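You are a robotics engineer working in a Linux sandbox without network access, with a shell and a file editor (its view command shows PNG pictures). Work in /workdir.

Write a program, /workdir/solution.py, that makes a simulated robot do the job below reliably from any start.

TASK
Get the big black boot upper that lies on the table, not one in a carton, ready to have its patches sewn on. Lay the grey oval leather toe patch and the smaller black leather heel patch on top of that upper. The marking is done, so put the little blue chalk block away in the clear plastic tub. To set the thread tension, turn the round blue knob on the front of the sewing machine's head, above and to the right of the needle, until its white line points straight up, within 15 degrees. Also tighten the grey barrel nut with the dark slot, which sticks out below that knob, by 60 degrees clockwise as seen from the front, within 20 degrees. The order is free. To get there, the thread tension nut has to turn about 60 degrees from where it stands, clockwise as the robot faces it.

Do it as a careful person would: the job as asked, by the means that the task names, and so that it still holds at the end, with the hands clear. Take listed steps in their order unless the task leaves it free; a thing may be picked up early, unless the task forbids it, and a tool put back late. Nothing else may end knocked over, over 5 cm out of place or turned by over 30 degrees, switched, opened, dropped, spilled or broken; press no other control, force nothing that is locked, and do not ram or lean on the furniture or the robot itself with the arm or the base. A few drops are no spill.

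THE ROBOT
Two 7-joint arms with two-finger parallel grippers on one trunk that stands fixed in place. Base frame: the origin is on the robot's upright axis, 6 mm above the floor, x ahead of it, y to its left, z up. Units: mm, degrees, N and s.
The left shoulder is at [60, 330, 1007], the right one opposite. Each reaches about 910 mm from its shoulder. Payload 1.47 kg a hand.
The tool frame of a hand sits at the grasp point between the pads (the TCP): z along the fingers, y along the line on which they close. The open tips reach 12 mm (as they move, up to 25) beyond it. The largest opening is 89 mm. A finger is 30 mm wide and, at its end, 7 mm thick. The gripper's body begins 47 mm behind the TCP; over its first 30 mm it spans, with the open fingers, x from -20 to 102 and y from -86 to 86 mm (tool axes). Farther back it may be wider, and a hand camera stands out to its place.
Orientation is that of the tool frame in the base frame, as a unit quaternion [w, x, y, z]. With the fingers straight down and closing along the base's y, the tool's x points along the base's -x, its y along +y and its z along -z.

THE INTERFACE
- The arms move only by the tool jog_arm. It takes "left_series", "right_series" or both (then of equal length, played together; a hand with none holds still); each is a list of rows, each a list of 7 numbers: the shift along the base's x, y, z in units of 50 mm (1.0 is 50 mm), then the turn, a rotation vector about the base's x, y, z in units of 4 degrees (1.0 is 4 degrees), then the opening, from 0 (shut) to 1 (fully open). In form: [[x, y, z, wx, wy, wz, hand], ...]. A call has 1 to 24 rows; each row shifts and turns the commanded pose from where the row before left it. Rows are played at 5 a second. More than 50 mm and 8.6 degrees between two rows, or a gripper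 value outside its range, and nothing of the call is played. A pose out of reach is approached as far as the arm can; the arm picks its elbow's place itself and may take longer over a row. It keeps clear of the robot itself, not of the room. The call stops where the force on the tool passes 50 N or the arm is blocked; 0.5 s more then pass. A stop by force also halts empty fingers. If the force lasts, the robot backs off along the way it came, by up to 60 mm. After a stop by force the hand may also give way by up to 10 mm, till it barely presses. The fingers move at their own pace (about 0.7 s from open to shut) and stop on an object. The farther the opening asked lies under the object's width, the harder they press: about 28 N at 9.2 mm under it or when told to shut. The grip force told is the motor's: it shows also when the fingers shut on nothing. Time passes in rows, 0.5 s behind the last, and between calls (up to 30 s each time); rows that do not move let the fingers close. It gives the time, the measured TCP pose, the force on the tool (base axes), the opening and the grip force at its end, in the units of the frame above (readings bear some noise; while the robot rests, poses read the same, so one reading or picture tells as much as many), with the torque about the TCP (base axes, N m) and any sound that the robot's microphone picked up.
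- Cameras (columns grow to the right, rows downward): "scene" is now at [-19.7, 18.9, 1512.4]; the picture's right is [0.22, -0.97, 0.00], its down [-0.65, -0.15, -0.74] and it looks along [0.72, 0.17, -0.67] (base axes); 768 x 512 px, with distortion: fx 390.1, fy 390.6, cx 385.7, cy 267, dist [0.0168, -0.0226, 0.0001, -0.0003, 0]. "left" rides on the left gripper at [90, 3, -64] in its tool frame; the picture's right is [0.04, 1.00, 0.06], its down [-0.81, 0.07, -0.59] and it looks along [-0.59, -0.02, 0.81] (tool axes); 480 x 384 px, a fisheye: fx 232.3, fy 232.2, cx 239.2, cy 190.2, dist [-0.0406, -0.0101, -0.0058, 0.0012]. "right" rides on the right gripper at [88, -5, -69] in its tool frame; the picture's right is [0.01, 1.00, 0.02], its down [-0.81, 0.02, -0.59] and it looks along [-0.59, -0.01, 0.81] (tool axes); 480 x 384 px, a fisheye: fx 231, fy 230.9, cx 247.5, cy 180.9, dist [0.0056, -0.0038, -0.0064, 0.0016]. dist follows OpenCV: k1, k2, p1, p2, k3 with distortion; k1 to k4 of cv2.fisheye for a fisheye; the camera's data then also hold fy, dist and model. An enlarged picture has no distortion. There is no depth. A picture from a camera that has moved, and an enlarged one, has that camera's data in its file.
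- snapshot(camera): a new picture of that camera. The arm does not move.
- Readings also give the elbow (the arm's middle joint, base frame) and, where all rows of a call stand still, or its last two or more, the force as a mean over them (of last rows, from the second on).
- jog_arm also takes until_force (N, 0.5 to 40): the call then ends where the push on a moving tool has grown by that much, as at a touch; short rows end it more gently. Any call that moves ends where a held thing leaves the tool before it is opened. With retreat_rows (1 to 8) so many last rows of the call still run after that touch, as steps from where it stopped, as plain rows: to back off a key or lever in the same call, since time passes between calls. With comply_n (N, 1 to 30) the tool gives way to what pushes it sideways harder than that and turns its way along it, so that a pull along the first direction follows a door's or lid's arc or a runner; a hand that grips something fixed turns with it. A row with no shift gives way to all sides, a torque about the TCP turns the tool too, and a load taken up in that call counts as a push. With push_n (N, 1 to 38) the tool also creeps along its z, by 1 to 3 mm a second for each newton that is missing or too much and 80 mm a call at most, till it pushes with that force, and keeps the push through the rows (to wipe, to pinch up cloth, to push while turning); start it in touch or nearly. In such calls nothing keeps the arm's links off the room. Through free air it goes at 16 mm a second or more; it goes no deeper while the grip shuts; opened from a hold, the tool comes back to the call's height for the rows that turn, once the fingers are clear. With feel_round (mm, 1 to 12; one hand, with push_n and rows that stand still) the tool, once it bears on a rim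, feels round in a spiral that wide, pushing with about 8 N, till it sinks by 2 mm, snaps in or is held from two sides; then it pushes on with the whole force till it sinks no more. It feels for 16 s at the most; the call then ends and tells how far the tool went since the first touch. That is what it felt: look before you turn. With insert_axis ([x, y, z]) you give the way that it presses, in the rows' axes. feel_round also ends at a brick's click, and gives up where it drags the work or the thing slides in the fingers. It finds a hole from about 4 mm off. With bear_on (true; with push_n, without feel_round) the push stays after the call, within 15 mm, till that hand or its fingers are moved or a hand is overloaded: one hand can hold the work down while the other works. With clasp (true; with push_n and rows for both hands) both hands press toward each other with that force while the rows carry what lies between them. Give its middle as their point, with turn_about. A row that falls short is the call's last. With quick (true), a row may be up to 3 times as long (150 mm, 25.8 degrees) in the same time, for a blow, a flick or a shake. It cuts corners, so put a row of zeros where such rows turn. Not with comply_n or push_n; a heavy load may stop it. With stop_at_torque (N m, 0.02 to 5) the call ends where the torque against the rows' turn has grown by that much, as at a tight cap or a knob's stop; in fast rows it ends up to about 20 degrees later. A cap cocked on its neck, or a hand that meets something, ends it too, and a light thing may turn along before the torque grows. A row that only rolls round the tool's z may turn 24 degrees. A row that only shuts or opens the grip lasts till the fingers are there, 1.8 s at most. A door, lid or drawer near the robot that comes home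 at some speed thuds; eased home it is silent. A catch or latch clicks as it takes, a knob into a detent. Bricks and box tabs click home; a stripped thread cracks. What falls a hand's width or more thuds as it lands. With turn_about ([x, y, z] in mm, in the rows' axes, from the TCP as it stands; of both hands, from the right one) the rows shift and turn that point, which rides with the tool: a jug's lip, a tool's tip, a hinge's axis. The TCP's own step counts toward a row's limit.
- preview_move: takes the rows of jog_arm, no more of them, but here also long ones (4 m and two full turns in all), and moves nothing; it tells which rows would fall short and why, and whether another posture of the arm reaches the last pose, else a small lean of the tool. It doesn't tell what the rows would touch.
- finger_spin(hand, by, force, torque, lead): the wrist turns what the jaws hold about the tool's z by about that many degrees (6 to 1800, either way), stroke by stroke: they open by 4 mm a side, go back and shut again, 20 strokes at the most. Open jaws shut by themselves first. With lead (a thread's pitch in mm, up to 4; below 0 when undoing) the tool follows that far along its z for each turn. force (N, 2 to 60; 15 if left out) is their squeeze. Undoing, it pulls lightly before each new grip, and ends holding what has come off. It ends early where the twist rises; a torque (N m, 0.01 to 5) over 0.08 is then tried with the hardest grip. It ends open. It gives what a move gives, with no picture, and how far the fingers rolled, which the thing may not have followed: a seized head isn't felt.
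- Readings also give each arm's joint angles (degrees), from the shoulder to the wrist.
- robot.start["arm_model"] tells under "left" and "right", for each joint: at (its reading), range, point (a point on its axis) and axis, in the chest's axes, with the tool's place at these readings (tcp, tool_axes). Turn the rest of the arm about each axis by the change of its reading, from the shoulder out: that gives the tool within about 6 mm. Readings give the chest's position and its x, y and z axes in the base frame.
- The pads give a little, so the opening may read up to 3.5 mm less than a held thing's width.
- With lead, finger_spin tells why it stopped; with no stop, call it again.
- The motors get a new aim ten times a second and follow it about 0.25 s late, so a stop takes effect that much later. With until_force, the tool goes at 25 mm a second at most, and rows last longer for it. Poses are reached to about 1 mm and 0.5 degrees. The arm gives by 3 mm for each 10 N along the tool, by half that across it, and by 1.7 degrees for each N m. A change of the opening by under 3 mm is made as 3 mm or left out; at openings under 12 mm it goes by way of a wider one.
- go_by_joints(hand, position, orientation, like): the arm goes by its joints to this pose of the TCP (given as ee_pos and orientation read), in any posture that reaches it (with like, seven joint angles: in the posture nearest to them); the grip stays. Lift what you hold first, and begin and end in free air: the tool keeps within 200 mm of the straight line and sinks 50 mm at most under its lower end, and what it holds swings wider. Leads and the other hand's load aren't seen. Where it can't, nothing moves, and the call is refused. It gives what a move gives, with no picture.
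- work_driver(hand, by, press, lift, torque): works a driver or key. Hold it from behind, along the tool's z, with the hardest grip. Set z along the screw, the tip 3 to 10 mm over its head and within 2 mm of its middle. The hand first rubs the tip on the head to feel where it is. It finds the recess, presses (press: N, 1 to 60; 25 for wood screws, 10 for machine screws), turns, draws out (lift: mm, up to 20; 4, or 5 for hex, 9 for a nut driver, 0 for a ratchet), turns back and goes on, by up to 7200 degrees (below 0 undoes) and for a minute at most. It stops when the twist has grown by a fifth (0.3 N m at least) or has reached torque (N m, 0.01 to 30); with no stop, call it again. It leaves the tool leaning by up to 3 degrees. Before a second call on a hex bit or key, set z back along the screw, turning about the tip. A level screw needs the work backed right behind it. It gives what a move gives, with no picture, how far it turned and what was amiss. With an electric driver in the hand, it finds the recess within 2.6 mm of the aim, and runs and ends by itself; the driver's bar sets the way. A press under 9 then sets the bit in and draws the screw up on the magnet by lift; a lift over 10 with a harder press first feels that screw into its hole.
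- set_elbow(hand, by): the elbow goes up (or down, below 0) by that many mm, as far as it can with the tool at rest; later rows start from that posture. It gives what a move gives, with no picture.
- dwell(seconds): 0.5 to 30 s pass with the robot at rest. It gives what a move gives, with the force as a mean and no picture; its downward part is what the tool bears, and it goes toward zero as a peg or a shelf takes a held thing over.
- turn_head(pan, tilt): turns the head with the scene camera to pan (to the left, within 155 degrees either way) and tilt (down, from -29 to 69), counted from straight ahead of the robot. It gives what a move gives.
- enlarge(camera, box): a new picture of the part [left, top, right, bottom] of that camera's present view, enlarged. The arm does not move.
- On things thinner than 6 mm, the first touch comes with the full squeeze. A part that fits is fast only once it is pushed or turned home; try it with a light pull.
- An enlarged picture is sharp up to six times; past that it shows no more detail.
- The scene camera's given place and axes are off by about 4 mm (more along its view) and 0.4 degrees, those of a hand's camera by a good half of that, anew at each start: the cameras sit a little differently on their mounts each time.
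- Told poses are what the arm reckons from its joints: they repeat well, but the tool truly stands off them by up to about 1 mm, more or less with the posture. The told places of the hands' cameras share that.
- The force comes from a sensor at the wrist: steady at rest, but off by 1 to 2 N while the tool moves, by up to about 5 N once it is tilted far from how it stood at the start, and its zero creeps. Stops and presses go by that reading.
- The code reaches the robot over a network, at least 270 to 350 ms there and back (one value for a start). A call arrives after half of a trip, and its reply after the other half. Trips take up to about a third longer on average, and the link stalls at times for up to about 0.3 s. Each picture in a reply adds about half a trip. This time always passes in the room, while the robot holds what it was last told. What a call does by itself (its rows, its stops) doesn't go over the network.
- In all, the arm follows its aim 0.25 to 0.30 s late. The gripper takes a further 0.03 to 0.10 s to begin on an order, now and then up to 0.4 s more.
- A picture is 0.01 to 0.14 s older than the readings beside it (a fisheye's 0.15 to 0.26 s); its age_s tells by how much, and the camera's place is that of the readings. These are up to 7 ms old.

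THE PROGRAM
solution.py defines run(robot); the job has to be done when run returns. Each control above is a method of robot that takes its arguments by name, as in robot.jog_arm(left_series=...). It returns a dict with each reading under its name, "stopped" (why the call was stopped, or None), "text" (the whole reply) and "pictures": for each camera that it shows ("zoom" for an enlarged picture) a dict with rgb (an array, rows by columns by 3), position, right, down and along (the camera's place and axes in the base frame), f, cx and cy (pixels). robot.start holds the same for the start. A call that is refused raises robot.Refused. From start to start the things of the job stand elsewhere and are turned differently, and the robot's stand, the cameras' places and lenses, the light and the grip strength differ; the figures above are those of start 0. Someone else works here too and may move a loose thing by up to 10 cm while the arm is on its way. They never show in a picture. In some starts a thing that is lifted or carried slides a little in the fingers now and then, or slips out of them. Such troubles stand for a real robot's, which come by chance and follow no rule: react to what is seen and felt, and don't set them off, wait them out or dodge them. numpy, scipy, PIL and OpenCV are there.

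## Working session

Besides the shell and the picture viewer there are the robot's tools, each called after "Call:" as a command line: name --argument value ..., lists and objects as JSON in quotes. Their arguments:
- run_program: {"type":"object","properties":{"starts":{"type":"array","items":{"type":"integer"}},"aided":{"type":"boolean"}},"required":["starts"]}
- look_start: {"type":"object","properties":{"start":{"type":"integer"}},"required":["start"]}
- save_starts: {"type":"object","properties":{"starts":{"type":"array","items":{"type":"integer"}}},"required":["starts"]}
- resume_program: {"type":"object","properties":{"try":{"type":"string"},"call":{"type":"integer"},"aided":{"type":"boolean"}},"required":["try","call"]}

Start 0 reads:
clock: 0.0
left_ee_pos: [340.7, 192.3, 1279.4]
left_orientation: [-0.001, 0.002, 1.0, 0.0]
left_ft_force: [0.0, 0.0, 0.0]
left_wrist_torque: [0.0, 0.0, 0.0]
left_grip_width: 88.9
left_grip_force: 0.0
left_joint angles: [56.4, -18.3, -20.1, 79.7, -6.9, 117.4, -146.2]
left_elbow: [49.9, 378.1, 1300.9]
right_ee_pos: [301.3, -108.4, 1288.1]
right_orientation: [0.0, -0.001, 1.0, 0.0]
right_ft_force: [0.0, 0.0, 0.0]
right_wrist_torque: [0.0, 0.0, 0.0]
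right_grip_width: 88.9
right_grip_force: 0.1
right_joint angles: [40.9, -12.7, 1.2, 74.5, 0.3, 118.3, -137.8]
right_elbow: [49.2, -338.0, 1304.0]
chest position: [0.1, -0.1, 1007.1]
chest axes: [[1.0, 0.0003, 0.0], [-0.0003, 1.0, 0.0], [0.0, 0.0, 1.0]]
head pan, tilt: [12.9, 42.1]
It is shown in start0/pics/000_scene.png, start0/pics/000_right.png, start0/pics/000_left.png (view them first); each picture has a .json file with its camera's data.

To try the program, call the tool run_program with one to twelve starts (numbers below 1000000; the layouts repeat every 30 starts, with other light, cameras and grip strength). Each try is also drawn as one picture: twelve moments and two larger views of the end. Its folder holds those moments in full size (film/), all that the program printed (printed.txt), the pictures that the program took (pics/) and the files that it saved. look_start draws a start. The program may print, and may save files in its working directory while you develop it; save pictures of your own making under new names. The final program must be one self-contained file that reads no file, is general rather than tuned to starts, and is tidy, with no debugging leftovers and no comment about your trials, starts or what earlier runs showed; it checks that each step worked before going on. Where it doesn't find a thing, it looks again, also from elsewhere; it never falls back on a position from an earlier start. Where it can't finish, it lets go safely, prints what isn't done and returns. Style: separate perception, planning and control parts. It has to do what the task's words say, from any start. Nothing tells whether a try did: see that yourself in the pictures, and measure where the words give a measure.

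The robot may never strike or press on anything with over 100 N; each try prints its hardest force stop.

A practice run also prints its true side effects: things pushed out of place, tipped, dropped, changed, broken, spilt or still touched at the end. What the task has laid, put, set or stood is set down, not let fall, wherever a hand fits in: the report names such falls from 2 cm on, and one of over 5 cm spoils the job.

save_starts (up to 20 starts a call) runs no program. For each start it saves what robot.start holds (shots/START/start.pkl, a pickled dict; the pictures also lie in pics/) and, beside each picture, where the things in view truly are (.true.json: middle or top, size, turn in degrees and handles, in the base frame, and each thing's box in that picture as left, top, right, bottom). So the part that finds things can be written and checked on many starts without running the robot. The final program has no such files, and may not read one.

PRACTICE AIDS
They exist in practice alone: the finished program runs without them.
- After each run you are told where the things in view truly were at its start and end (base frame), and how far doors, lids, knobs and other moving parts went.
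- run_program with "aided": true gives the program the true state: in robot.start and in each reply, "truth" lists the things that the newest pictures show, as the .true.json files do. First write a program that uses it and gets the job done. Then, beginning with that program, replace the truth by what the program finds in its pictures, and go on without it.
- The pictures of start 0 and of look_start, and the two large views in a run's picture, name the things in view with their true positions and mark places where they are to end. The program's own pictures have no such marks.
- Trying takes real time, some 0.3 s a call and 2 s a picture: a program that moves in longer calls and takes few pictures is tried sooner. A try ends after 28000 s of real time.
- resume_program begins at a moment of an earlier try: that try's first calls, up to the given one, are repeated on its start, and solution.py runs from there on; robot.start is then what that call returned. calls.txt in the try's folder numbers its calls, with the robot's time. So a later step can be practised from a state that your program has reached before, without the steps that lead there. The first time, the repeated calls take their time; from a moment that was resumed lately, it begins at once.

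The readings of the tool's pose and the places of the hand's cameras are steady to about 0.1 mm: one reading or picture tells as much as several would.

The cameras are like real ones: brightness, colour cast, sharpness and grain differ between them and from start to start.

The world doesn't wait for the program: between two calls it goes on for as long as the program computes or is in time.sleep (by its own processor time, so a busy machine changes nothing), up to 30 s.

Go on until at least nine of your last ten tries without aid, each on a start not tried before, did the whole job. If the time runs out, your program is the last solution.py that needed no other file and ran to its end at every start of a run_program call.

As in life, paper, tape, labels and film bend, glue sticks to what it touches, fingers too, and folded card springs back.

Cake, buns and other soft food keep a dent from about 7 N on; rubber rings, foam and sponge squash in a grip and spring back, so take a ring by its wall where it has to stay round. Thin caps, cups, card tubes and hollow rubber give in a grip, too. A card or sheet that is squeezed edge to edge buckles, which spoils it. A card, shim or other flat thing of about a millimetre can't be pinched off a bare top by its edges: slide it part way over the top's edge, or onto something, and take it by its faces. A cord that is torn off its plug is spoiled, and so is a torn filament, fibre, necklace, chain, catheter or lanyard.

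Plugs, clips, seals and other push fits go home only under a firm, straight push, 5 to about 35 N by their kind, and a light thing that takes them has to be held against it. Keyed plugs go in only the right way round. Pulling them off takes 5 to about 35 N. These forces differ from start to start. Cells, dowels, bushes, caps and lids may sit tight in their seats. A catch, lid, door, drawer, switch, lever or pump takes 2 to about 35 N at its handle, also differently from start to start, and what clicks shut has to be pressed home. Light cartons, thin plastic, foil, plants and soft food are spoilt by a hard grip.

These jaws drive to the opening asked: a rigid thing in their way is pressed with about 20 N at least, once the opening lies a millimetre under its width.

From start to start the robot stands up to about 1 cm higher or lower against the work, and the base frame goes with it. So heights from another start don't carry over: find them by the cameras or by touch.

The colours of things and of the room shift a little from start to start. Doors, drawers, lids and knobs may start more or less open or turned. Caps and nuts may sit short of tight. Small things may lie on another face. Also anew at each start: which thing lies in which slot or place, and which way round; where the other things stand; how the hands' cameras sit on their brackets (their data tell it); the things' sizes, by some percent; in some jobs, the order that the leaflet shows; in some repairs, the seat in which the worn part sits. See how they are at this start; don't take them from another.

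```bash
cd /workdir && ls -laR . | head -50 && cat start0/pics/*.json && nproc && python3 -c "import cv2, numpy, scipy; print(cv2.__version__, numpy.__version__, scipy.__version__)"
```

```text
.:
total 16
drwxr-xr-x  4 agent agent 4096 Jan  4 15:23 .
drwxr-xr-x 22 root  root  4096 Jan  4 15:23 ..
drwxr-xr-x  2 agent agent 4096 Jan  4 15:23 pics
drwxr-xr-x  3 agent agent 4096 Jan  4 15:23 start0

./pics:
total 8
drwxr-xr-x 2 agent agent 4096 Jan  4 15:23 .
drwxr-xr-x 4 agent agent 4096 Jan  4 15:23 ..

./start0:
total 12
drwxr-xr-x 3 agent agent 4096 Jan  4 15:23 .
drwxr-xr-x 4 agent agent 4096 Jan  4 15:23 ..
drwxr-xr-x 2 agent agent 4096 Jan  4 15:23 pics

./start0/pics:
total 1024
drwxr-xr-x 2 agent agent   4096 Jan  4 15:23 .
drwxr-xr-x 3 agent agent   4096 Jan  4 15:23 ..
-rw-r--r-- 1 agent agent    275 Jan  1  1970 000_left.json
-rw-r--r-- 1 agent agent 295912 Jan  1  1970 000_left.png
-rw-r--r-- 1 agent agent    275 Jan  1  1970 000_right.json
-rw-r--r-- 1 agent agent 230511 Jan  1  1970 000_right.png
-rw-r--r-- 1 agent agent    274 Jan  1  1970 000_scene.json
-rw-r--r-- 1 agent agent 491682 Jan  1  1970 000_scene.png
{"position": [250.8, 195.2, 1343.5], "right": [-0.0352, 0.9976, -0.0603], "down": [0.8092, 0.0639, 0.584], "along": [0.5864, -0.0283, -0.8095], "f": 232.3, "cx": 239.2, "cy": 190.2, "fy": 232.2, "dist": [-0.0406, -0.0101, -0.0058, 0.0012], "model": "fisheye", "age_s": 0.215}{"position": [212.7, -113.9, 1357.0], "right": [-0.0126, 0.9997, -0.0226], "down": [0.8097, 0.0235, 0.5864], "along": [0.5868, -0.011, -0.8097], "f": 231.0, "cx": 247.5, "cy": 180.9, "fy": 230.9, "dist": [0.0056, -0.0038, -0.0064, 0.0016], "model": "fisheye", "age_s": 0.198}{"position": [-19.7, 18.9, 1512.4], "right": [0.2235, -0.9747, 0.0], "down": [-0.6532, -0.1498, -0.7422], "along":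 [0.7234, 0.1659, -0.6702], "f": 390.1, "cx": 385.7, "cy": 267.0, "fy": 390.6, "dist": [0.0168, -0.0226, 0.0001, -0.0003, 0], "model": "radial", "age_s": 0.017}2
4.12.0 2.3.5 1.16.1
```

View /workdir/start0/pics/000_scene.png

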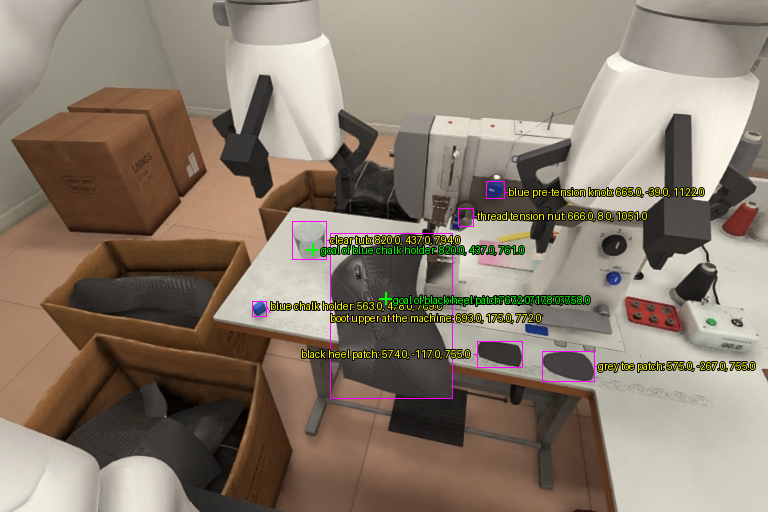

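View /workdir/start0/pics/000_right.png

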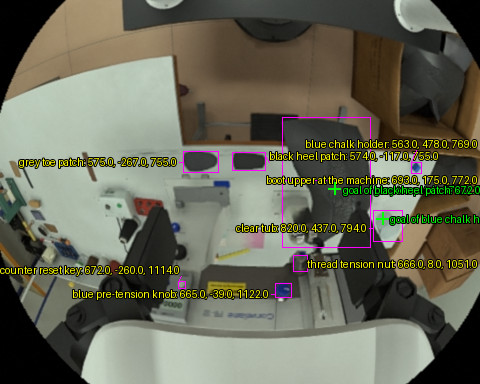

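View /workdir/start0/pics/000_left.png

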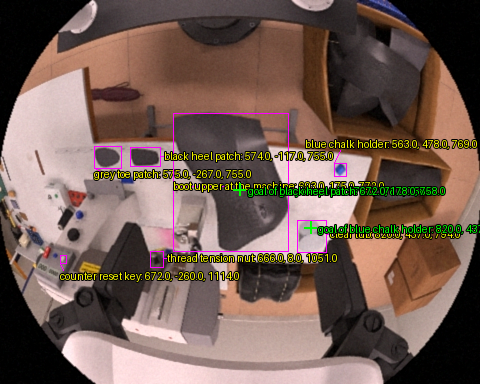

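Call:
save_starts --starts '[0,1,2,3,4,5,6,7,8,9,10,11,12,13,14,15,16,17,18,19]'

```text
shots/0: start.pkl, pics/000_scene.true.json, pics/000_right.true.json, pics/000_left.true.json
shots/1: start.pkl, pics/000_scene.true.json, pics/000_right.true.json, pics/000_left.true.json
shots/2: start.pkl, pics/000_scene.true.json, pics/000_right.true.json, pics/000_left.true.json
shots/3: start.pkl, pics/000_scene.true.json, pics/000_right.true.json, pics/000_left.true.json
shots/4: start.pkl, pics/000_scene.true.json, pics/000_right.true.json, pics/000_left.true.json
shots/5: start.pkl, pics/000_scene.true.json, pics/000_right.true.json, pics/000_left.true.json
shots/6: start.pkl, pics/000_scene.true.json, pics/000_right.true.json, pics/000_left.true.json
shots/7: start.pkl, pics/000_scene.true.json, pics/000_right.true.json, pics/000_left.true.json
shots/8: start.pkl, pics/000_scene.true.json, pics/000_right.true.json, pics/000_left.true.json
shots/9: start.pkl, pics/000_scene.true.json, pics/000_right.true.json, pics/000_left.true.json
shots/10: start.pkl, pics/000_scene.true.json, pics/000_right.true.json, pics/000_left.true.json
shots/11: start.pkl, pics/000_scene.true.json, pics/000_right.true.json, pics/000_left.true.json
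shots/12: start.pkl, pics/000_scene.true.json, pics/000_right.true.json, pics/000_left.true.json
shots/13: start.pkl, pics/000_scene.true.json, pics/000_right.true.json, pics/000_left.true.json
shots/14: start.pkl, pics/000_scene.true.json, pics/000_right.true.json, pics/000_left.true.json
shots/15: start.pkl, pics/000_scene.true.json, pics/000_right.true.json, pics/000_left.true.json
shots/16: start.pkl, pics/000_scene.true.json, pics/000_right.true.json, pics/000_left.true.json
shots/17: start.pkl, pics/000_scene.true.json, pics/000_right.true.json, pics/000_left.true.json
shots/18: start.pkl, pics/000_scene.true.json, pics/000_right.true.json, pics/000_left.true.json
shots/19: start.pkl, pics/000_scene.true.json, pics/000_right.true.json, pics/000_left.true.json
```

```bash
cd /workdir && ls -R shots/0 && cat shots/0/pics/000_scene.true.json && echo && cat shots/0/pics/000_right.true.json && python3 -c "
import pickle,pprint
d=pickle.load(open('shots/0/start.pkl','rb'))
for k,v in d.items():
    if k=='pictures':
        for c,p in v.items():
            print(c,{a:(b if a!='rgb' else b.shape) for a,b in p.items()})
    else: print(k, ':', v)
"
```

```text
shots/0:
pics
start.pkl

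shots/0/pics:
000_left.json
000_left.png
000_left.true.json
000_right.json
000_right.png
000_right.true.json
000_scene.json
000_scene.png
000_scene.true.json
{"time_s": 0.0, "things": [{"name": "grey toe patch", "centre": [575.0, -267.0, 755.0], "corners": [[612.0, -307.0, 755.0], [588.0, -219.0, 755.0], [548.0, -227.0, 755.0], [546.0, -313.0, 755.0]], "top_z": 755.0, "own_corners": [[546.0, -313.0, 755.0], [612.0, -307.0, 755.0], [593.0, -223.0, 755.0], [548.0, -227.0, 755.0]], "lies_open": 1.0, "box": [542, 351, 594, 381]}, {"name": "boot upper at the machine", "centre": [693.0, 175.0, 772.0], "corners": [[945.0, 115.0, 759.0], [821.0, 320.0, 755.0], [461.0, 227.0, 700.0], [459.0, -24.0, 714.0]], "top_z": 811.0, "own_corners": [[461.0, 227.0, 700.0], [459.0, -24.0, 714.0], [945.0, 115.0, 759.0], [821.0, 320.0, 755.0]], "lies_open": 0.93, "box": [330, 233, 452, 398]}, {"name": "black heel patch", "centre": [574.0, -117.0, 755.0], "corners": [[604.0, -161.0, 755.0], [595.0, -74.0, 755.0], [552.0, -74.0, 755.0], [544.0, -161.0, 755.0]], "top_z": 755.0, "own_corners": [[544.0, -161.0, 755.0], [604.0, -161.0, 755.0], [595.0, -74.0, 755.0], [552.0, -74.0, 755.0]], "lies_open": 1.0, "box": [477, 341, 522, 367]}, {"name": "blue chalk holder", "centre": [563.0, 478.0, 769.0], "size": [30.0, 18.0, 30.0], "yaw": 151.0, "tilt": 0, "foot_top_z": [754.0, 784.0], "box": [252, 301, 266, 316]}, {"name": "clear tub", "centre": [820.0, 437.0, 794.0], "size": [96.0, 94.0, 79.0], "yaw": -152.0, "tilt": 0, "foot_top_z": [754.0, 833.0], "box": [292, 221, 326, 259]}, {"name": "blue pre-tension knob", "centre": [665.0, -39.0, 1122.0], "handles": [[664.0, -39.0, 1122.0]], "moves": "turns", "axis": [1.0, 0.01, 0.0], "pivot": [677.0, -39.0, 1122.0], "now": -70.0, "shut_open": [-90.0, 90.0], "box":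 [486, 181, 504, 198]}, {"name": "thread tension nut", "centre": [666.0, 8.0, 1051.0], "handles": [[659.0, 8.0, 1051.0]], "moves": "turns", "axis": [1.0, 0.01, 0.0], "pivot": [679.0, 8.0, 1051.0], "now": 0.0, "shut_open": [-90.0, 90.0], "box": [458, 208, 473, 226]}, {"name": "counter reset key", "centre": [672.0, -260.0, 1114.0], "moves": "slides", "axis": [1.0, 0.01, 0.0], "now": -0.0, "shut_open": [0.0, 2.0]}]}
{"time_s": 0.0, "things": [{"name": "grey toe patch", "centre": [575.0, -267.0, 755.0], "corners": [[612.0, -307.0, 755.0], [588.0, -219.0, 755.0], [548.0, -227.0, 755.0], [546.0, -313.0, 755.0]], "top_z": 755.0, "own_corners": [[546.0, -313.0, 755.0], [612.0, -307.0, 755.0], [593.0, -223.0, 755.0], [548.0, -227.0, 755.0]], "lies_open": 1.0, "box": [183, 151, 218, 172]}, {"name": "boot upper at the machine", "centre": [693.0, 175.0, 772.0], "corners": [[945.0, 115.0, 759.0], [821.0, 320.0, 755.0], [461.0, 227.0, 700.0], [459.0, -24.0, 714.0]], "top_z": 811.0, "own_corners": [[461.0, 227.0, 700.0], [459.0, -24.0, 714.0], [945.0, 115.0, 759.0], [821.0, 320.0, 755.0]], "lies_open": 0.93, "box": [282, 117, 370, 247]}, {"name": "black heel patch", "centre": [574.0, -117.0, 755.0], "corners": [[604.0, -161.0, 755.0], [595.0, -74.0, 755.0], [552.0, -74.0, 755.0], [544.0, -161.0, 755.0]], "top_z": 755.0, "own_corners": [[544.0, -161.0, 755.0], [604.0, -161.0, 755.0], [595.0, -74.0, 755.0], [552.0, -74.0, 755.0]], "lies_open": 1.0, "box": [232, 152, 265, 170]}, {"name": "blue chalk holder", "centre": [563.0, 478.0, 769.0], "size": [30.0, 18.0, 30.0], "yaw": 151.0, "tilt": 0, "foot_top_z": [754.0, 784.0], "box": [411, 162, 421, 173]}, {"name": "clear tub", "centre": [820.0, 437.0, 794.0], "size": [96.0, 94.0, 79.0], "yaw": -152.0, "tilt": 0, "foot_top_z": [754.0, 833.0],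 "box": [373, 210, 402, 241]}, {"name": "blue pre-tension knob", "centre": [665.0, -39.0, 1122.0], "handles": [[664.0, -39.0, 1122.0]], "moves": "turns", "axis": [1.0, 0.01, 0.0], "pivot": [677.0, -39.0, 1122.0], "now": -70.0, "shut_open": [-90.0, 90.0], "box": [275, 283, 291, 297]}, {"name": "thread tension nut", "centre": [666.0, 8.0, 1051.0], "handles": [[659.0, 8.0, 1051.0]], "moves": "turns", "axis": [1.0, 0.01, 0.0], "pivot": [679.0, 8.0, 1051.0], "now": 0.0, "shut_open": [-90.0, 90.0], "box": [293, 255, 307, 271]}, {"name": "counter reset key", "centre": [672.0, -260.0, 1114.0], "moves": "slides", "axis": [1.0, 0.01, 0.0], "now": -0.0, "shut_open": [0.0, 2.0], "box": [178, 281, 185, 288]}]}stopped : None
text : clock: 0.0
left_ee_pos: [340.7, 192.3, 1279.4]
left_orientation: [-0.001, 0.002, 1.0, 0.0]
left_ft_force: [0.0, 0.0, 0.0]
left_wrist_torque: [0.0, 0.0, 0.0]
left_grip_width: 88.9
left_grip_force: 0.0
left_joint angles: [56.4, -18.3, -20.1, 79.7, -6.9, 117.4, -146.2]
left_elbow: [49.9, 378.1, 1300.9]
right_ee_pos: [301.3, -108.4, 1288.1]
right_orientation: [0.0, -0.001, 1.0, 0.0]
right_ft_force: [0.0, 0.0, 0.0]
right_wrist_torque: [0.0, 0.0, 0.0]
right_grip_width: 88.9
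right_grip_force: 0.1
right_joint angles: [40.9, -12.7, 1.2, 74.5, 0.3, 118.3, -137.8]
right_elbow: [49.2, -338.0, 1304.0]
chest position: [0.1, -0.1, 1007.1]
chest axes: [[1.0, 0.0003, 0.0], [-0.0003, 1.0, 0.0], [0.0, 0.0, 1.0]]
head pan, tilt: [12.9, 42.1]
clock : 0.0
left_ee_pos : [340.7, 192.3, 1279.4]
left_orientation : [-0.001, 0.002, 1.0, 0.0]
left_ft_force : [0.0, 0.0, 0.0]
left_wrist_torque : [0.0, 0.0, 0.0]
left_grip_width : 88.9
left_grip_force : 0.0
left_joint angles : [56.4, -18.3, -20.1, 79.7, -6.9, 117.4, -146.2]
left_elbow : [49.9, 378.1, 1300.9]
right_ee_pos : [301.3, -108.4, 1288.1]
right_orientation : [0.0, -0.001, 1.0, 0.0]
right_ft_force : [0.0, 0.0, 0.0]
right_wrist_torque : [0.0, 0.0, 0.0]
right_grip_width : 88.9
right_grip_force : 0.1
right_joint angles : [40.9, -12.7, 1.2, 74.5, 0.3, 118.3, -137.8]
right_elbow : [49.2, -338.0, 1304.0]
chest position : [0.1, -0.1, 1007.1]
chest axes : [[1.0, 0.0003, 0.0], [-0.0003, 1.0, 0.0], [0.0, 0.0, 1.0]]
head pan, tilt : [12.9, 42.1]
scene {'position': array([ -19.7,   18.9, 1512.4]), 'right': array([ 0.2235, -0.9747,  0.    ]), 'down': array([-0.6532, -0.1498, -0.7422]), 'along': array([ 0.7234,  0.1659, -0.6702]), 'f': 390.1, 'cx': 385.7, 'cy': 267.0, 'fy': 390.6, 'dist': array([ 0.0168, -0.0226,  0.0001, -0.0003,  0.    ]), 'model': 'radial', 'age_s': 0.017, 'rgb': (512, 768, 3)}
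right {'position': array([ 212.7, -113.9, 1357. ]), 'right': array([-0.0126,  0.9997, -0.0226]), 'down': array([0.8097, 0.0235, 0.5864]), 'along': array([ 0.5868, -0.011 , -0.8097]), 'f': 231.0, 'cx': 247.5, 'cy': 180.9, 'fy': 230.9, 'dist': array([ 0.0056, -0.0038, -0.0064,  0.0016]), 'model': 'fisheye', 'age_s': 0.198, 'rgb': (384, 480, 3)}
left {'position': array([ 250.8,  195.2, 1343.5]), 'right': array([-0.0352,  0.9976, -0.0603]), 'down': array([0.8092, 0.0639, 0.584 ]), 'along': array([ 0.5864, -0.0283, -0.8095]), 'f': 232.3, 'cx': 239.2, 'cy': 190.2, 'fy': 232.2, 'dist': array([-0.0406, -0.0101, -0.0058,  0.0012]), 'model': 'fisheye', 'age_s': 0.215, 'rgb': (384, 480, 3)}
arm_model : {'left': {'at': [56.36, -18.28, -20.07, 79.71, -6.9, 117.38, -146.2], 'range': [[-175.0, 175.0], [-116.0, 118.0], [-175.0, 175.0], [-3.0, 181.0], [-175.0, 175.0], [-95.0, 178.0], [-175.0, 175.0]], 'point': [[60.0, 330.0, 0.0], [60.0, 330.0, 0.0], [9.1, 406.5, 278.2], [50.0, 377.5, 293.7], [278.1, 234.9, 519.4], [278.1, 234.9, 519.4], [341.0, 192.3, 422.3]], 'axis': [[0.0, 0.0, -1.0], [0.8326, 0.5539, 0.0], [0.1737, -0.2611, -0.9495], [0.6015, 0.7916, -0.1077], [-0.7362, 0.4969, -0.4594], [0.5599, 0.8286, -0.0009], [0.001, 0.0004, 1.0]], 'slides': [False, False, False, False, False, False, False], 'tcp': [340.9, 192.2, 272.5], 'tool_axes': [[-1.0, 0.0042, 0.001], [0.0042, 1.0, -0.0005], [-0.001, -0.0004, -1.0]]}, 'right': {'at': [40.89, -12.73, 1.23, 74.45, 0.33, 118.25, -137.81], 'range': [[-175.0, 175.0], [-116.0, 118.0], [-175.0, 175.0], [-3.0, 181.0], [-175.0, 175.0], [-95.0, 178.0], [-175.0, 175.0]], 'point': [[60.0, -330.0, 0.0], [60.0, -330.0, 0.0], [11.2, -372.3, 285.8], [49.2, -337.9, 297.4], [245.0, -159.5, 527.9], [245.0, -159.5, 527.9], [301.3, -108.3, 430.9]], 'axis': [[0.0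, 0.0, 1.0], [-0.6546, 0.756, 0.0], [-0.1666, -0.1442, 0.9754], [-0.6703, 0.7421, -0.0047], [0.652, 0.592, 0.4737], [-0.6723, 0.7403, 0.0003], [0.0001, 0.0005, -1.0]], 'slides': [False, False, False, False, False, False, False], 'tcp': [301.3, -108.3, 281.1], 'tool_axes': [[-1.0, -0.001, -0.0001], [-0.001, 1.0, 0.0005], [0.0001, 0.0005, -1.0]]}}
```

```bash
cd /workdir && python3 -c "
import json,pickle
for s in range(20):
    T={}
    for c in ['scene','left','right']:
        for t in json.load(open(f'shots/{s}/pics/000_{c}.true.json'))['things']: T[t['name']]=t
    d=pickle.load(open(f'shots/{s}/start.pkl','rb'))
    print(s, 'L',d['left_ee_pos'],'R',d['right_ee_pos'],d['head pan, tilt'], d['chest position'])
    for n,t in T.items():
        print('    ',n,{k:v for k,v in t.items() if k not in ('name','box','own_corners','moves','shut_open')})
" | head -120
python3 -c "
from PIL import Image
import pickle
W=Image.new('RGB',(768*2,512*3))
for i in range(6):
    d=pickle.load(open(f'/workdir/shots/{i}/start.pkl','rb'))
    W.paste(Image.fromarray(d['pictures']['scene']['rgb']),(768*(i%2),512*(i//2)))
W.save('/workdir/pics/m0.png')
"
```

```text
0 L [340.7, 192.3, 1279.4] R [301.3, -108.4, 1288.1] [12.9, 42.1] [0.1, -0.1, 1007.1]
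     grey toe patch {'centre': [575.0, -267.0, 755.0], 'corners': [[612.0, -307.0, 755.0], [588.0, -219.0, 755.0], [548.0, -227.0, 755.0], [546.0, -313.0, 755.0]], 'top_z': 755.0, 'lies_open': 1.0}
     boot upper at the machine {'centre': [693.0, 175.0, 772.0], 'corners': [[945.0, 115.0, 759.0], [821.0, 320.0, 755.0], [461.0, 227.0, 700.0], [459.0, -24.0, 714.0]], 'top_z': 811.0, 'lies_open': 0.93}
     black heel patch {'centre': [574.0, -117.0, 755.0], 'corners': [[604.0, -161.0, 755.0], [595.0, -74.0, 755.0], [552.0, -74.0, 755.0], [544.0, -161.0, 755.0]], 'top_z': 755.0, 'lies_open': 1.0}
     blue chalk holder {'centre': [563.0, 478.0, 769.0], 'size': [30.0, 18.0, 30.0], 'yaw': 151.0, 'tilt': 0, 'foot_top_z': [754.0, 784.0]}
     clear tub {'centre': [820.0, 437.0, 794.0], 'size': [96.0, 94.0, 79.0], 'yaw': -152.0, 'tilt': 0, 'foot_top_z': [754.0, 833.0]}
     blue pre-tension knob {'centre': [665.0, -39.0, 1122.0], 'handles': [[664.0, -39.0, 1122.0]], 'axis': [1.0, 0.01, 0.0], 'pivot': [677.0, -39.0, 1122.0], 'now': -70.0}
     thread tension nut {'centre': [666.0, 8.0, 1051.0], 'handles': [[659.0, 8.0, 1051.0]], 'axis': [1.0, 0.01, 0.0], 'pivot': [679.0, 8.0, 1051.0], 'now': 0.0}
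     counter reset key {'centre': [672.0, -260.0, 1114.0], 'axis': [1.0, 0.01, 0.0], 'now': -0.0}
1 L [280.0, 156.0, 1324.1] R [309.9, -80.7, 1243.6] [9.4, 44.8] [-0.0, -0.0, 1006.9]
     grey toe patch {'centre': [559.0, -280.0, 767.0], 'corners': [[595.0, -321.0, 767.0], [574.0, -232.0, 767.0], [534.0, -239.0, 767.0], [529.0, -325.0, 767.0]], 'top_z': 767.0, 'lies_open': 1.0}
     boot upper at the machine {'centre': [692.0, 158.0, 784.0], 'corners': [[942.0, 90.0, 770.0], [824.0, 299.0, 766.0], [462.0, 218.0, 711.0], [452.0, -33.0, 725.0]], 'top_z': 822.0, 'lies_open': 0.93}
     black heel patch {'centre': [563.0, -130.0, 767.0], 'corners': [[592.0, -174.0, 767.0], [586.0, -88.0, 767.0], [542.0, -86.0, 767.0], [532.0, -173.0, 767.0]], 'top_z': 767.0, 'lies_open': 1.0}
     blue chalk holder {'centre': [620.0, 472.0, 780.0], 'size': [28.0, 17.0, 28.0], 'yaw': -24.0, 'tilt': 0, 'foot_top_z': [766.0, 794.0]}
     clear tub {'centre': [863.0, 483.0, 803.0], 'size': [91.0, 89.0, 75.0], 'yaw': 84.0, 'tilt': 0, 'foot_top_z': [766.0, 840.0]}
     blue pre-tension knob {'centre': [657.0, -55.0, 1134.0], 'handles': [[655.0, -55.0, 1134.0]], 'axis': [1.0, -0.02, 0.0], 'pivot': [668.0, -55.0, 1134.0], 'now': -70.0}
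     thread tension nut {'centre': [659.0, -8.0, 1062.0], 'handles': [[653.0, -8.0, 1062.0]], 'axis': [1.0, -0.02, 0.0], 'pivot': [672.0, -8.0, 1062.0], 'now': 0.0}
     counter reset key {'centre': [657.0, -276.0, 1126.0], 'axis': [1.0, -0.02, 0.0], 'now': -0.0}
     back-tack key {'centre': [656.0, -312.0, 1126.0], 'axis': [1.0, -0.02, 0.0], 'now': -0.0}
     half-stitch key {'centre': [684.0, 7.0, 1038.0], 'axis': [1.0, -0.02, 0.0], 'now': -0.0}
     large stitch key {'centre': [684.0, 7.0, 1018.0], 'axis': [1.0, -0.02, 0.0], 'now': -0.0}
2 L [267.9, 285.6, 1246.0] R [387.0, 57.4, 1245.7] [56.0, 39.9] [-0.1, 0.2, 1007.0]
     grey toe patch {'centre': [605.0, 260.0, 769.0], 'corners': [[659.0, 259.0, 769.0], [579.0, 303.0, 769.0], [558.0, 269.0, 769.0], [617.0, 207.0, 769.0]], 'top_z': 769.0, 'lies_open': 1.0}
     boot upper at the machine {'centre': [373.0, 654.0, 786.0], 'corners': [[592.0, 792.0, 772.0], [358.0, 847.0, 769.0], [173.0, 526.0, 713.0], [351.0, 348.0, 727.0]], 'top_z': 824.0, 'lies_open': 0.93}
     black heel patch {'centre': [497.0, 364.0, 769.0], 'corners': [[549.0, 355.0, 769.0], [481.0, 410.0, 769.0], [451.0, 379.0, 769.0], [508.0, 313.0, 769.0]], 'top_z': 769.0, 'lies_open': 1.0}
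     blue chalk holder {'centre': [273.0, 926.0, 782.0], 'size': [29.0, 18.0, 29.0], 'yaw': 21.0, 'tilt': 0, 'foot_top_z': [768.0, 797.0]}
     clear tub {'centre': [136.0, 904.0, 807.0], 'size': [96.0, 94.0, 78.0], 'yaw': -6.0, 'tilt': 0, 'foot_top_z': [768.0, 846.0]}
     blue pre-tension knob {'centre': [505.0, 484.0, 1136.0], 'handles': [[504.0, 483.0, 1136.0]], 'axis': [0.7, 0.72, 0.0], 'pivot': [513.0, 493.0, 1136.0], 'now': -70.0}
     thread tension nut {'centre': [473.0, 518.0, 1064.0], 'handles': [[468.0, 513.0, 1064.0]], 'axis': [0.7, 0.72, 0.0], 'pivot': [482.0, 527.0, 1064.0], 'now': 0.0}
     needle lamp key {'centre': [492.0, 533.0, 1038.0], 'axis': [0.7, 0.72, 0.0], 'now': -0.0}
     large stitch key {'centre': [479.0, 546.0, 1021.0], 'axis': [0.7, 0.72, 0.0], 'now': -0.0}
     counter reset key {'centre': [668.0, 335.0, 1128.0], 'axis': [0.7, 0.72, 0.0], 'now': -0.0}
     back-tack key {'centre': [694.0, 310.0, 1128.0], 'axis': [0.7, 0.72, 0.0], 'now': -0.0}
     power switch {'centre': [720.0, 281.0, 1130.0], 'axis': [-0.72, 0.7, 0.0], 'pivot': [722.0, 283.0, 1130.0], 'now': 12.0}
     needle bar {'centre': [471.0, 591.0, 1015.0], 'axis': [0.0, 0.0, -1.0], 'now': -0.0}
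3 L [335.8, 202.0, 1276.7] R [311.4, -77.4, 1236.4] [-1.9, 40.5] [-0.1, 0.2, 1007.0]
     grey toe patch {'centre': [631.0, -245.0, 759.0], 'corners': [[670.0, -282.0, 759.0], [640.0, -196.0, 759.0], [602.0, -207.0, 759.0], [605.0, -293.0, 759.0]], 'top_z': 759.0, 'lies_open': 1.0}
     boot upper at the machine {'centre': [718.0, 204.0, 776.0], 'corners': [[974.0, 161.0, 763.0], [836.0, 358.0, 759.0], [483.0, 240.0, 704.0], [499.0, -11.0, 718.0]], 'top_z': 815.0, 'lies_open': 0.93}
     black heel patch {'centre': [619.0, -96.0, 759.0], 'corners': [[652.0, -137.0, 759.0], [638.0, -51.0, 759.0], [594.0, -54.0, 759.0], [593.0, -141.0, 759.0]], 'top_z': 759.0, 'lies_open': 1.0}
     blue chalk holder {'centre': [681.0, 472.0, 772.0], 'size': [28.0, 17.0, 28.0], 'yaw': 45.0, 'tilt': 0, 'foot_top_z': [758.0, 786.0]}
     clear tub {'centre': [808.0, 523.0, 796.0], 'size': [91.0, 89.0, 75.0], 'yaw': -2.0, 'tilt': 0, 'foot_top_z': [758.0, 833.0]}
     blue pre-tension knob {'centre': [705.0, -11.0, 1126.0], 'handles': [[704.0, -11.0, 1126.0]], 'axis': [1.0, 0.08, 0.0], 'pivot': [717.0, -10.0, 1126.0], 'now': -70.0}
     thread tension nut {'centre': [703.0, 35.0, 1055.0], 'handles': [[696.0, 35.0, 1055.0]], 'axis': [1.0, 0.08, 0.0], 'pivot': [716.0, 36.0, 1055.0], 'now': 0.0}
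4 L [359.1, 156.8, 1244.6] R [367.0, -136.1, 1244.4] [-9.9, 40.9] [0.1, 0.0, 1007.0]
     grey toe patch {'centre': [625.0, -371.0, 768.0], 'corners': [[660.0, -412.0, 768.0], [640.0, -323.0, 768.0], [600.0, -329.0, 768.0], [594.0, -415.0, 768.0]], 'top_z': 768.0, 'lies_open': 1.0}
     boot upper at the machine {'centre': [764.0, 66.0, 785.0], 'corners': [[1013.0, -6.0, 771.0], [898.0, 205.0, 767.0], [534.0, 129.0, 712.0], [521.0, -122.0, 726.0]], 'top_z': 823.0, 'lies_open': 0.93}
     black heel patch {'centre': [631.0, -221.0, 768.0], 'corners': [[659.0, -265.0, 768.0], [654.0, -178.0, 768.0], [611.0, -177.0, 768.0], [599.0, -263.0, 768.0]], 'top_z': 768.0, 'lies_open': 1.0}
     blue chalk holder {'centre': [670.0, 374.0, 781.0], 'size': [28.0, 17.0, 28.0], 'yaw': 94.0, 'tilt': 0, 'foot_top_z': [767.0, 795.0]}
     clear tub {'centre': [835.0, 379.0, 805.0], 'size': [93.0, 90.0, 76.0], 'yaw': -139.0, 'tilt': 0, 'foot_top_z': [767.0, 842.0]}
     blue pre-tension knob {'centre': [726.0, -147.0, 1135.0], 'handles': [[724.0, -146.0, 1135.0]], 'axis': [1.0, -0.04, 0.0], 'pivot': [737.0, -147.0, 1135.0], 'now': -70.0}
     thread tension nut {'centre': [729.0, -100.0, 1063.0], 'handles': [[722.0, -100.0, 1063.0]], 'axis': [1.0, -0.04, 0.0], 'pivot': [742.0, -101.0, 1063.0], 'now': 0.0}
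     counter reset key {'centre': [723.0, -368.0, 1127.0], 'axis': [1.0, -0.04, 0.0], 'now': -0.0}
     half-stitch key {'centre': [754.0, -85.0, 1039.0], 'axis': [1.0, -0.04, 0.0], 'now': -0.0}
5 L [337.0, 199.8, 1275.0] R [311.5, -74.7, 1244.0] [9.7, 51.4] [-0.1, -0.2, 1007.2]
     grey toe patch {'centre': [535.0, -300.0, 767.0], 'corners': [[568.0, -343.0, 767.0], [553.0, -253.0, 767.0], [513.0, -258.0, 767.0], [502.0, -343.0, 767.0]], 'top_z': 767.0, 'lies_open': 1.0}
     boot upper at the machine {'centre': [695.0, 129.0, 784.0], 'corners': [[941.0, 45.0, 771.0], [836.0, 261.0, 767.0], [470.0, 203.0, 712.0], [444.0, -47.0, 725.0]], 'top_z': 822.0, 'lies_open': 0.93}
     black heel patch {'centre': [549.0, -151.0, 767.0], 'corners': [[574.0, -197.0, 767.0], [574.0, -110.0, 767.0], [531.0, -106.0, 767.0], [515.0, -191.0, 767.0]], 'top_z': 767.0, 'lies_open': 1.0}
     blue chalk holder {'centre': [612.0, 402.0, 780.0], 'size': [28.0, 17.0, 28.0], 'yaw': -37.0, 'tilt': 0, 'foot_top_z': [766.0, 794.0]}
     clear tub {'centre': [688.0, 483.0, 803.0], 'size': [91.0, 88.0, 74.0], 'yaw': 117.0, 'tilt': 0, 'foot_top_z': [766.0, 840.0]}
     blue pre-tension knob {'centre': [647.0, -81.0, 1134.0], 'handles': [[646.0, -81.0, 1134.0]], 'axis': [1.0, -0.09, 0.0], 'pivot': [659.0, -82.0, 1134.0], 'now': -70.0}
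     thread tension nut {'centre': [653.0, -35.0, 1063.0], 'handles': [[646.0, -34.0, 1063.0]], 'axis': [1.0, -0.09, 0.0], 'pivot': [665.0, -36.0, 1063.0], 'now': 0.0}
     counter reset key {'centre': [633.0, -302.0, 1126.0], 'axis': [1.0, -0.09, 0.0], 'now': -0.0}
     back-tack key {'centre': [630.0, -338.0, 1126.0], 'axis': [1.0, -0.09, 0.0], 'now': -0.0}
     large stitch key {'centre': [679.0, -22.0, 1019.0], 'axis': [1.0, -0.09, 0.0], 'now': -0.0}
     power switch {'centre': [624.0, -376.0, 1129.0], 'axis': [0.09, 1.0, 0.0], 'pivot': [627.0, -377.0, 1128.0], 'now': 12.0}
6 L [327.9, 213.7, 1265.4] R [312.3, -71.8, 1267.2] [18.2, 48.1] [0.1, -0.1, 1007.0]
     grey toe patch {'centre': [591.0, -214.0, 755.0], 'corners': [[630.0, -251.0, 755.0], [601.0, -164.0, 755.0], [562.0, -175.0, 755.0], [564.0, -261.0, 755.0]], 'top_z': 755.0, 'lies_open': 1.0}
     boot upper at the machine {'centre': [683.0, 235.0, 772.0], 'corners': [[938.0, 190.0, 759.0], [801.0, 387.0, 755.0], [448.0, 273.0, 700.0], [461.0, 23.0, 713.0]], 'top_z': 810.0, 'lies_open': 0.93}
     black heel patch {'centre': [581.0, -64.0, 755.0], 'corners': [[613.0, -105.0, 755.0], [600.0, -19.0, 755.0], [556.0, -22.0, 755.0], [554.0, -109.0, 755.0]], 'top_z': 755.0, 'lies_open': 1.0}
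     blue chalk holder {'centre': [630.0, 583.0, 769.0], 'size': [29.0, 18.0, 29.0], 'yaw': -105.0, 'tilt': 0, 'foot_top_z': [754.0, 783.0]}
     clear tub {'centre': [820.0, 499.0, 793.0], 'size': [96.0, 93.0, 78.0], 'yaw': -32.0, 'tilt': 0, 'foot_top_z': [754.0, 832.0]}
     blue pre-tension knob {'centre': [667.0, 20.0, 1122.0], 'handles': [[666.0, 20.0, 1122.0]], 'axis': [1.0, 0.07, 0.0], 'pivot': [679.0, 21.0, 1122.0], 'now': -70.0}
     thread tension nut {'centre': [666.0, 66.0, 1051.0], 'handles': [[659.0, 66.0, 1051.0]], 'axis': [1.0, 0.07, 0.0], 'pivot': [678.0, 67.0, 1051.0], 'now': 0.0}
     counter reset key {'centre': [687.0, -200.0, 1114.0], 'axis': [1.0, 0.07, 0.0], 'now': -0.0}
     back-tack key {'centre': [690.0, -236.0, 1114.0], 'axis': [1.0, 0.07, 0.0], 'now': -0.0}
7 L [341.8, 190.8, 1236.3] R [376.8, -105.7, 1236.9] [7.3, 42.7] [-0.1, -0.0, 1007.0]
     grey toe patch {'centre': [538.0, -267.0, 759.0], 'corners': [[573.0, -308.0, 759.0], [553.0, -219.0, 759.0], [513.0, -226.0, 759.0], [506.0, -311.0, 759.0]], 'top_z': 759.0, 'lies_open': 1.0}
     boot upper at the machine {'centre': [676.0, 169.0, 776.0], 'corners': [[925.0, 97.0, 763.0], [810.0, 308.0, 759.0], [447.0, 232.0, 704.0], [434.0, -19.0, 717.0]], 'top_z': 814.0, 'lies_open': 0.93}
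     black heel patch {'centre': [544.0, -117.0, 759.0], 'corners': [[572.0, -162.0, 759.0], [567.0, -75.0, 759.0], [523.0, -73.0, 759.0], [512.0, -160.0, 759.0]], 'top_z': 759.0, 'lies_open': 1.0}
     blue chalk holder {'centre': [595.0, 480.0, 773.0], 'size': [29.0, 17.0, 29.0], 'yaw': 40.0, 'tilt': 0, 'foot_top_z': [758.0, 787.0]}
     clear tub {'centre': [864.0, 508.0, 797.0], 'size': [94.0, 92.0, 77.0], 'yaw': -173.0, 'tilt': 0, 'foot_top_z': [758.0, 835.0]}
     blue pre-tension knob {'centre': [638.0, -43.0, 1126.0], 'handles': [[637.0, -43.0, 1126.0]], 'axis': [1.0, -0.04, 0.0], 'pivot': [650.0, -44.0, 1126.0], 'now': -70.0}
     thread tension nut {'centre': [642.0, 3.0, 1055.0], 'handles': [[635.0, 4.0, 1055.0]], 'axis': [1.0, -0.04, 0.0], 'pivot': [654.0, 3.0, 1055.0], 'now': 0.0}
     thread take-up {'centre': [658.0, 42.0, 1170.0], 'axis': [0.0, 0.0, -1.0], 'now': -0.0}
     counter reset key {'centre': [635.0, -264.0, 1118.0], 'axis': [1.0, -0.04, 0.0], 'now': -0.0}
     back-tack key {'centre': [634.0, -300.0, 1118.0], 'axis': [1.0, -0.04, 0.0], 'now': -0.0}
     power switch {'centre': [630.0, -339.0, 1121.0], 'axis': [0.04, 1.0, 0.0], 'pivot': [633.0, -339.0, 1120.0], 'now': 12.0}
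     large stitch key {'centre': [667.0, 18.0, 1011.0], 'axis': [1.0, -0.04, 0.0], 'now': -0.0}
     stitch length dial {'centre': [648.0, -297.0, 1018.0], 'handles': [[646.0, -297.0, 1018.0]], 'axis': [1.0, -0.04, 0.0], 'pivot': [659.0, -297.0, 1018.0], 'now': 0.0}
     presser bar {'centre': [701.0, 71.0, 984.0], 'axis': [0.0, 0.0, 1.0], 'now': -0.0}
8 L [357.4, 159.9, 1246.7] R [361.8, -149.8, 1246.6] [-7.0, 45.2] [0.2, 0.2, 1007.1]
     grey toe patch {'centre': [576.0, -306.0, 770.0], 'corners': [[614.0, -345.0, 770.0], [588.0, -257.0, 770.0], [549.0, -266.0, 770.0], [548.0, -352.0, 770.0]], 'top_z': 770.0, 'lies_open': 1.0}
     boot upper at the machine {'centre': [685.0, 138.0, 787.0], 'corners': [[939.0, 84.0, 773.0], [810.0, 286.0, 769.0], [453.0, 186.0, 714.0], [456.0, -65.0, 728.0]], 'top_z': 825.0, 'lies_open': 0.93}
     black heel patch {'centre': [572.0, -156.0, 770.0], 'corners': [[603.0, -199.0, 770.0], [593.0, -112.0, 770.0], [549.0, -114.0, 770.0], [544.0, -200.0, 770.0]], 'top_z': 770.0, 'lies_open': 1.0}
     blue chalk holder {'centre': [739.0, 492.0, 783.0], 'size': [30.0, 18.0, 30.0], 'yaw': 162.0, 'tilt': 0, 'foot_top_z': [769.0, 798.0]}
     clear tub {'centre': [834.0, 390.0, 808.0], 'size': [97.0, 94.0, 79.0], 'yaw': 115.0, 'tilt': 0, 'foot_top_z': [769.0, 848.0]}
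     blue pre-tension knob {'centre': [662.0, -76.0, 1137.0], 'handles': [[660.0, -76.0, 1137.0]], 'axis': [1.0, 0.03, 0.0], 'pivot': [673.0, -75.0, 1137.0], 'now': -70.0}
     thread tension nut {'centre': [662.0, -29.0, 1065.0], 'handles': [[655.0, -29.0, 1065.0]], 'axis': [1.0, 0.03, 0.0], 'pivot': [675.0, -29.0, 1065.0], 'now': 0.0}
     counter reset key {'centre': [674.0, -297.0, 1129.0], 'axis': [1.0, 0.03, 0.0], 'now': -0.0}
     back-tack key {'centre': [675.0, -333.0, 1129.0], 'axis': [1.0, 0.03, 0.0], 'now': -0.0}
     power switch {'centre': [673.0, -372.0, 1131.0], 'axis': [-0.03, 1.0, 0.0], 'pivot': [676.0, -371.0, 1131.0], 'now': 12.0}
     half-stitch key {'centre': [686.0, -13.0, 1041.0], 'axis': [1.0, 0.03, 0.0], 'now': -0.0}
     large stitch key {'centre': [686.0, -13.0, 1021.0], 'axis': [1.0, 0.03, 0.0], 'now': -0.0}
     stitch length dial {'centre': [688.0, -328.0, 1029.0], 'handles': [[686.0, -328.0, 1029.0]], 'axis': [1.0, 0.03, 0.0], 'pivot': [699.0, -328.0, 1029.0], 'now': 0.0}
9 L [295.2, 125.2, 1299.5] R [351.2, -173.4, 1243.9] [-6.7, 44.5] [-0.1, 0.1, 1007.1]
     grey toe patch {'centre': [580.0, -322.0, 767.0], 'corners': [[619.0, -360.0, 767.0], [592.0, -272.0, 767.0], [553.0, -282.0, 767.0], [552.0, -368.0, 767.0]], 'top_z': 767.0, 'lies_open': 1.0}
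     boot upper at the machine {'centre': [685.0, 124.0, 784.0], 'corners': [[939.0, 72.0, 771.0], [808.0, 273.0, 767.0], [452.0, 169.0, 712.0], [458.0, -82.0, 725.0]], 'top_z': 822.0, 'lies_open': 0.93}
     black heel patch {'centre': [575.0, -172.0, 767.0], 'corners': [[606.0, -214.0, 767.0], [595.0, -128.0, 767.0], [551.0, -129.0, 767.0], [547.0, -216.0, 767.0]], 'top_z': 767.0, 'lies_open': 1.0}
     blue chalk holder {'centre': [692.0, 365.0, 780.0], 'size': [29.0, 17.0, 29.0], 'yaw': -74.0, 'tilt': 0, 'foot_top_z': [766.0, 795.0]}
     clear tub {'centre': [851.0, 393.0, 804.0], 'size': [93.0, 91.0, 76.0], 'yaw': 136.0, 'tilt': 0, 'foot_top_z': [766.0, 842.0]}
     blue pre-tension knob {'centre': [664.0, -90.0, 1134.0], 'handles': [[662.0, -91.0, 1134.0]], 'axis': [1.0, 0.04, 0.0], 'pivot': [675.0, -90.0, 1134.0], 'now': -70.0}
     thread tension nut {'centre': [663.0, -44.0, 1063.0], 'handles': [[656.0, -44.0, 1063.0]], 'axis': [1.0, 0.04, 0.0], 'pivot': [676.0, -43.0, 1063.0], 'now': 0.0}
     counter reset key {'centre': [677.0, -311.0, 1126.0], 'axis': [1.0, 0.04, 0.0], 'now': -0.0}
     back-tack key {'centre': [679.0, -347.0, 1126.0], 'axis': [1.0, 0.04, 0.0], 'now': -0.0}
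     power switch {'centre': [678.0, -386.0, 1129.0], 'axis': [-0.04, 1.0, 0.0], 'pivot': [681.0, -386.0, 1128.0], 'now': 12.0}
     half-stitch key {'centre': [687.0, -27.0, 1038.0], 'axis': [1.0, 0.04, 0.0], 'now': -0.0}
     large stitch key {'centre': [687.0, -28.0, 1019.0], 'axis': [1.0, 0.04, 0.0], 'now': -0.0}
     stitch length dial {'centre': [692.0, -343.0, 1026.0], 'handles': [[690.0, -343.0, 1026.0]], 'axis': [1.0, 0.04, 0.0], 'pivot': [703.0, -342.0, 1026.0], 'now': 0.0}
10 L [314.9, 62.7, 1257.7] R [322.9, -221.0, 1260.0] [-12.8, 47.1] [0.2, -0.1, 1007.0]
     grey toe patch {'centre': [484.0, -438.0, 753.0], 'corners': [[523.0, -476.0, 753.0], [494.0, -389.0, 753.0], [456.0, -399.0, 753.0], [457.0, -485.0, 753.0]], 'top_z': 753.0, 'lies_open': 1.0}Traceback (most recent call last):
  File "<string>", line 10, in <module>
    print('    ',n,{k:v for k,v in t.items() if k not in ('name','box','own_corners','moves','shut_open')})
    ~~~~~^^^^^^^^^^^^^^^^^^^^^^^^^^^^^^^^^^^^^^^^^^^^^^^^^^^^^^^^^^^^^^^^^^^^^^^^^^^^^^^^^^^^^^^^^^^^^^^^^^
BrokenPipeError: [Errno 32] Broken pipe
```

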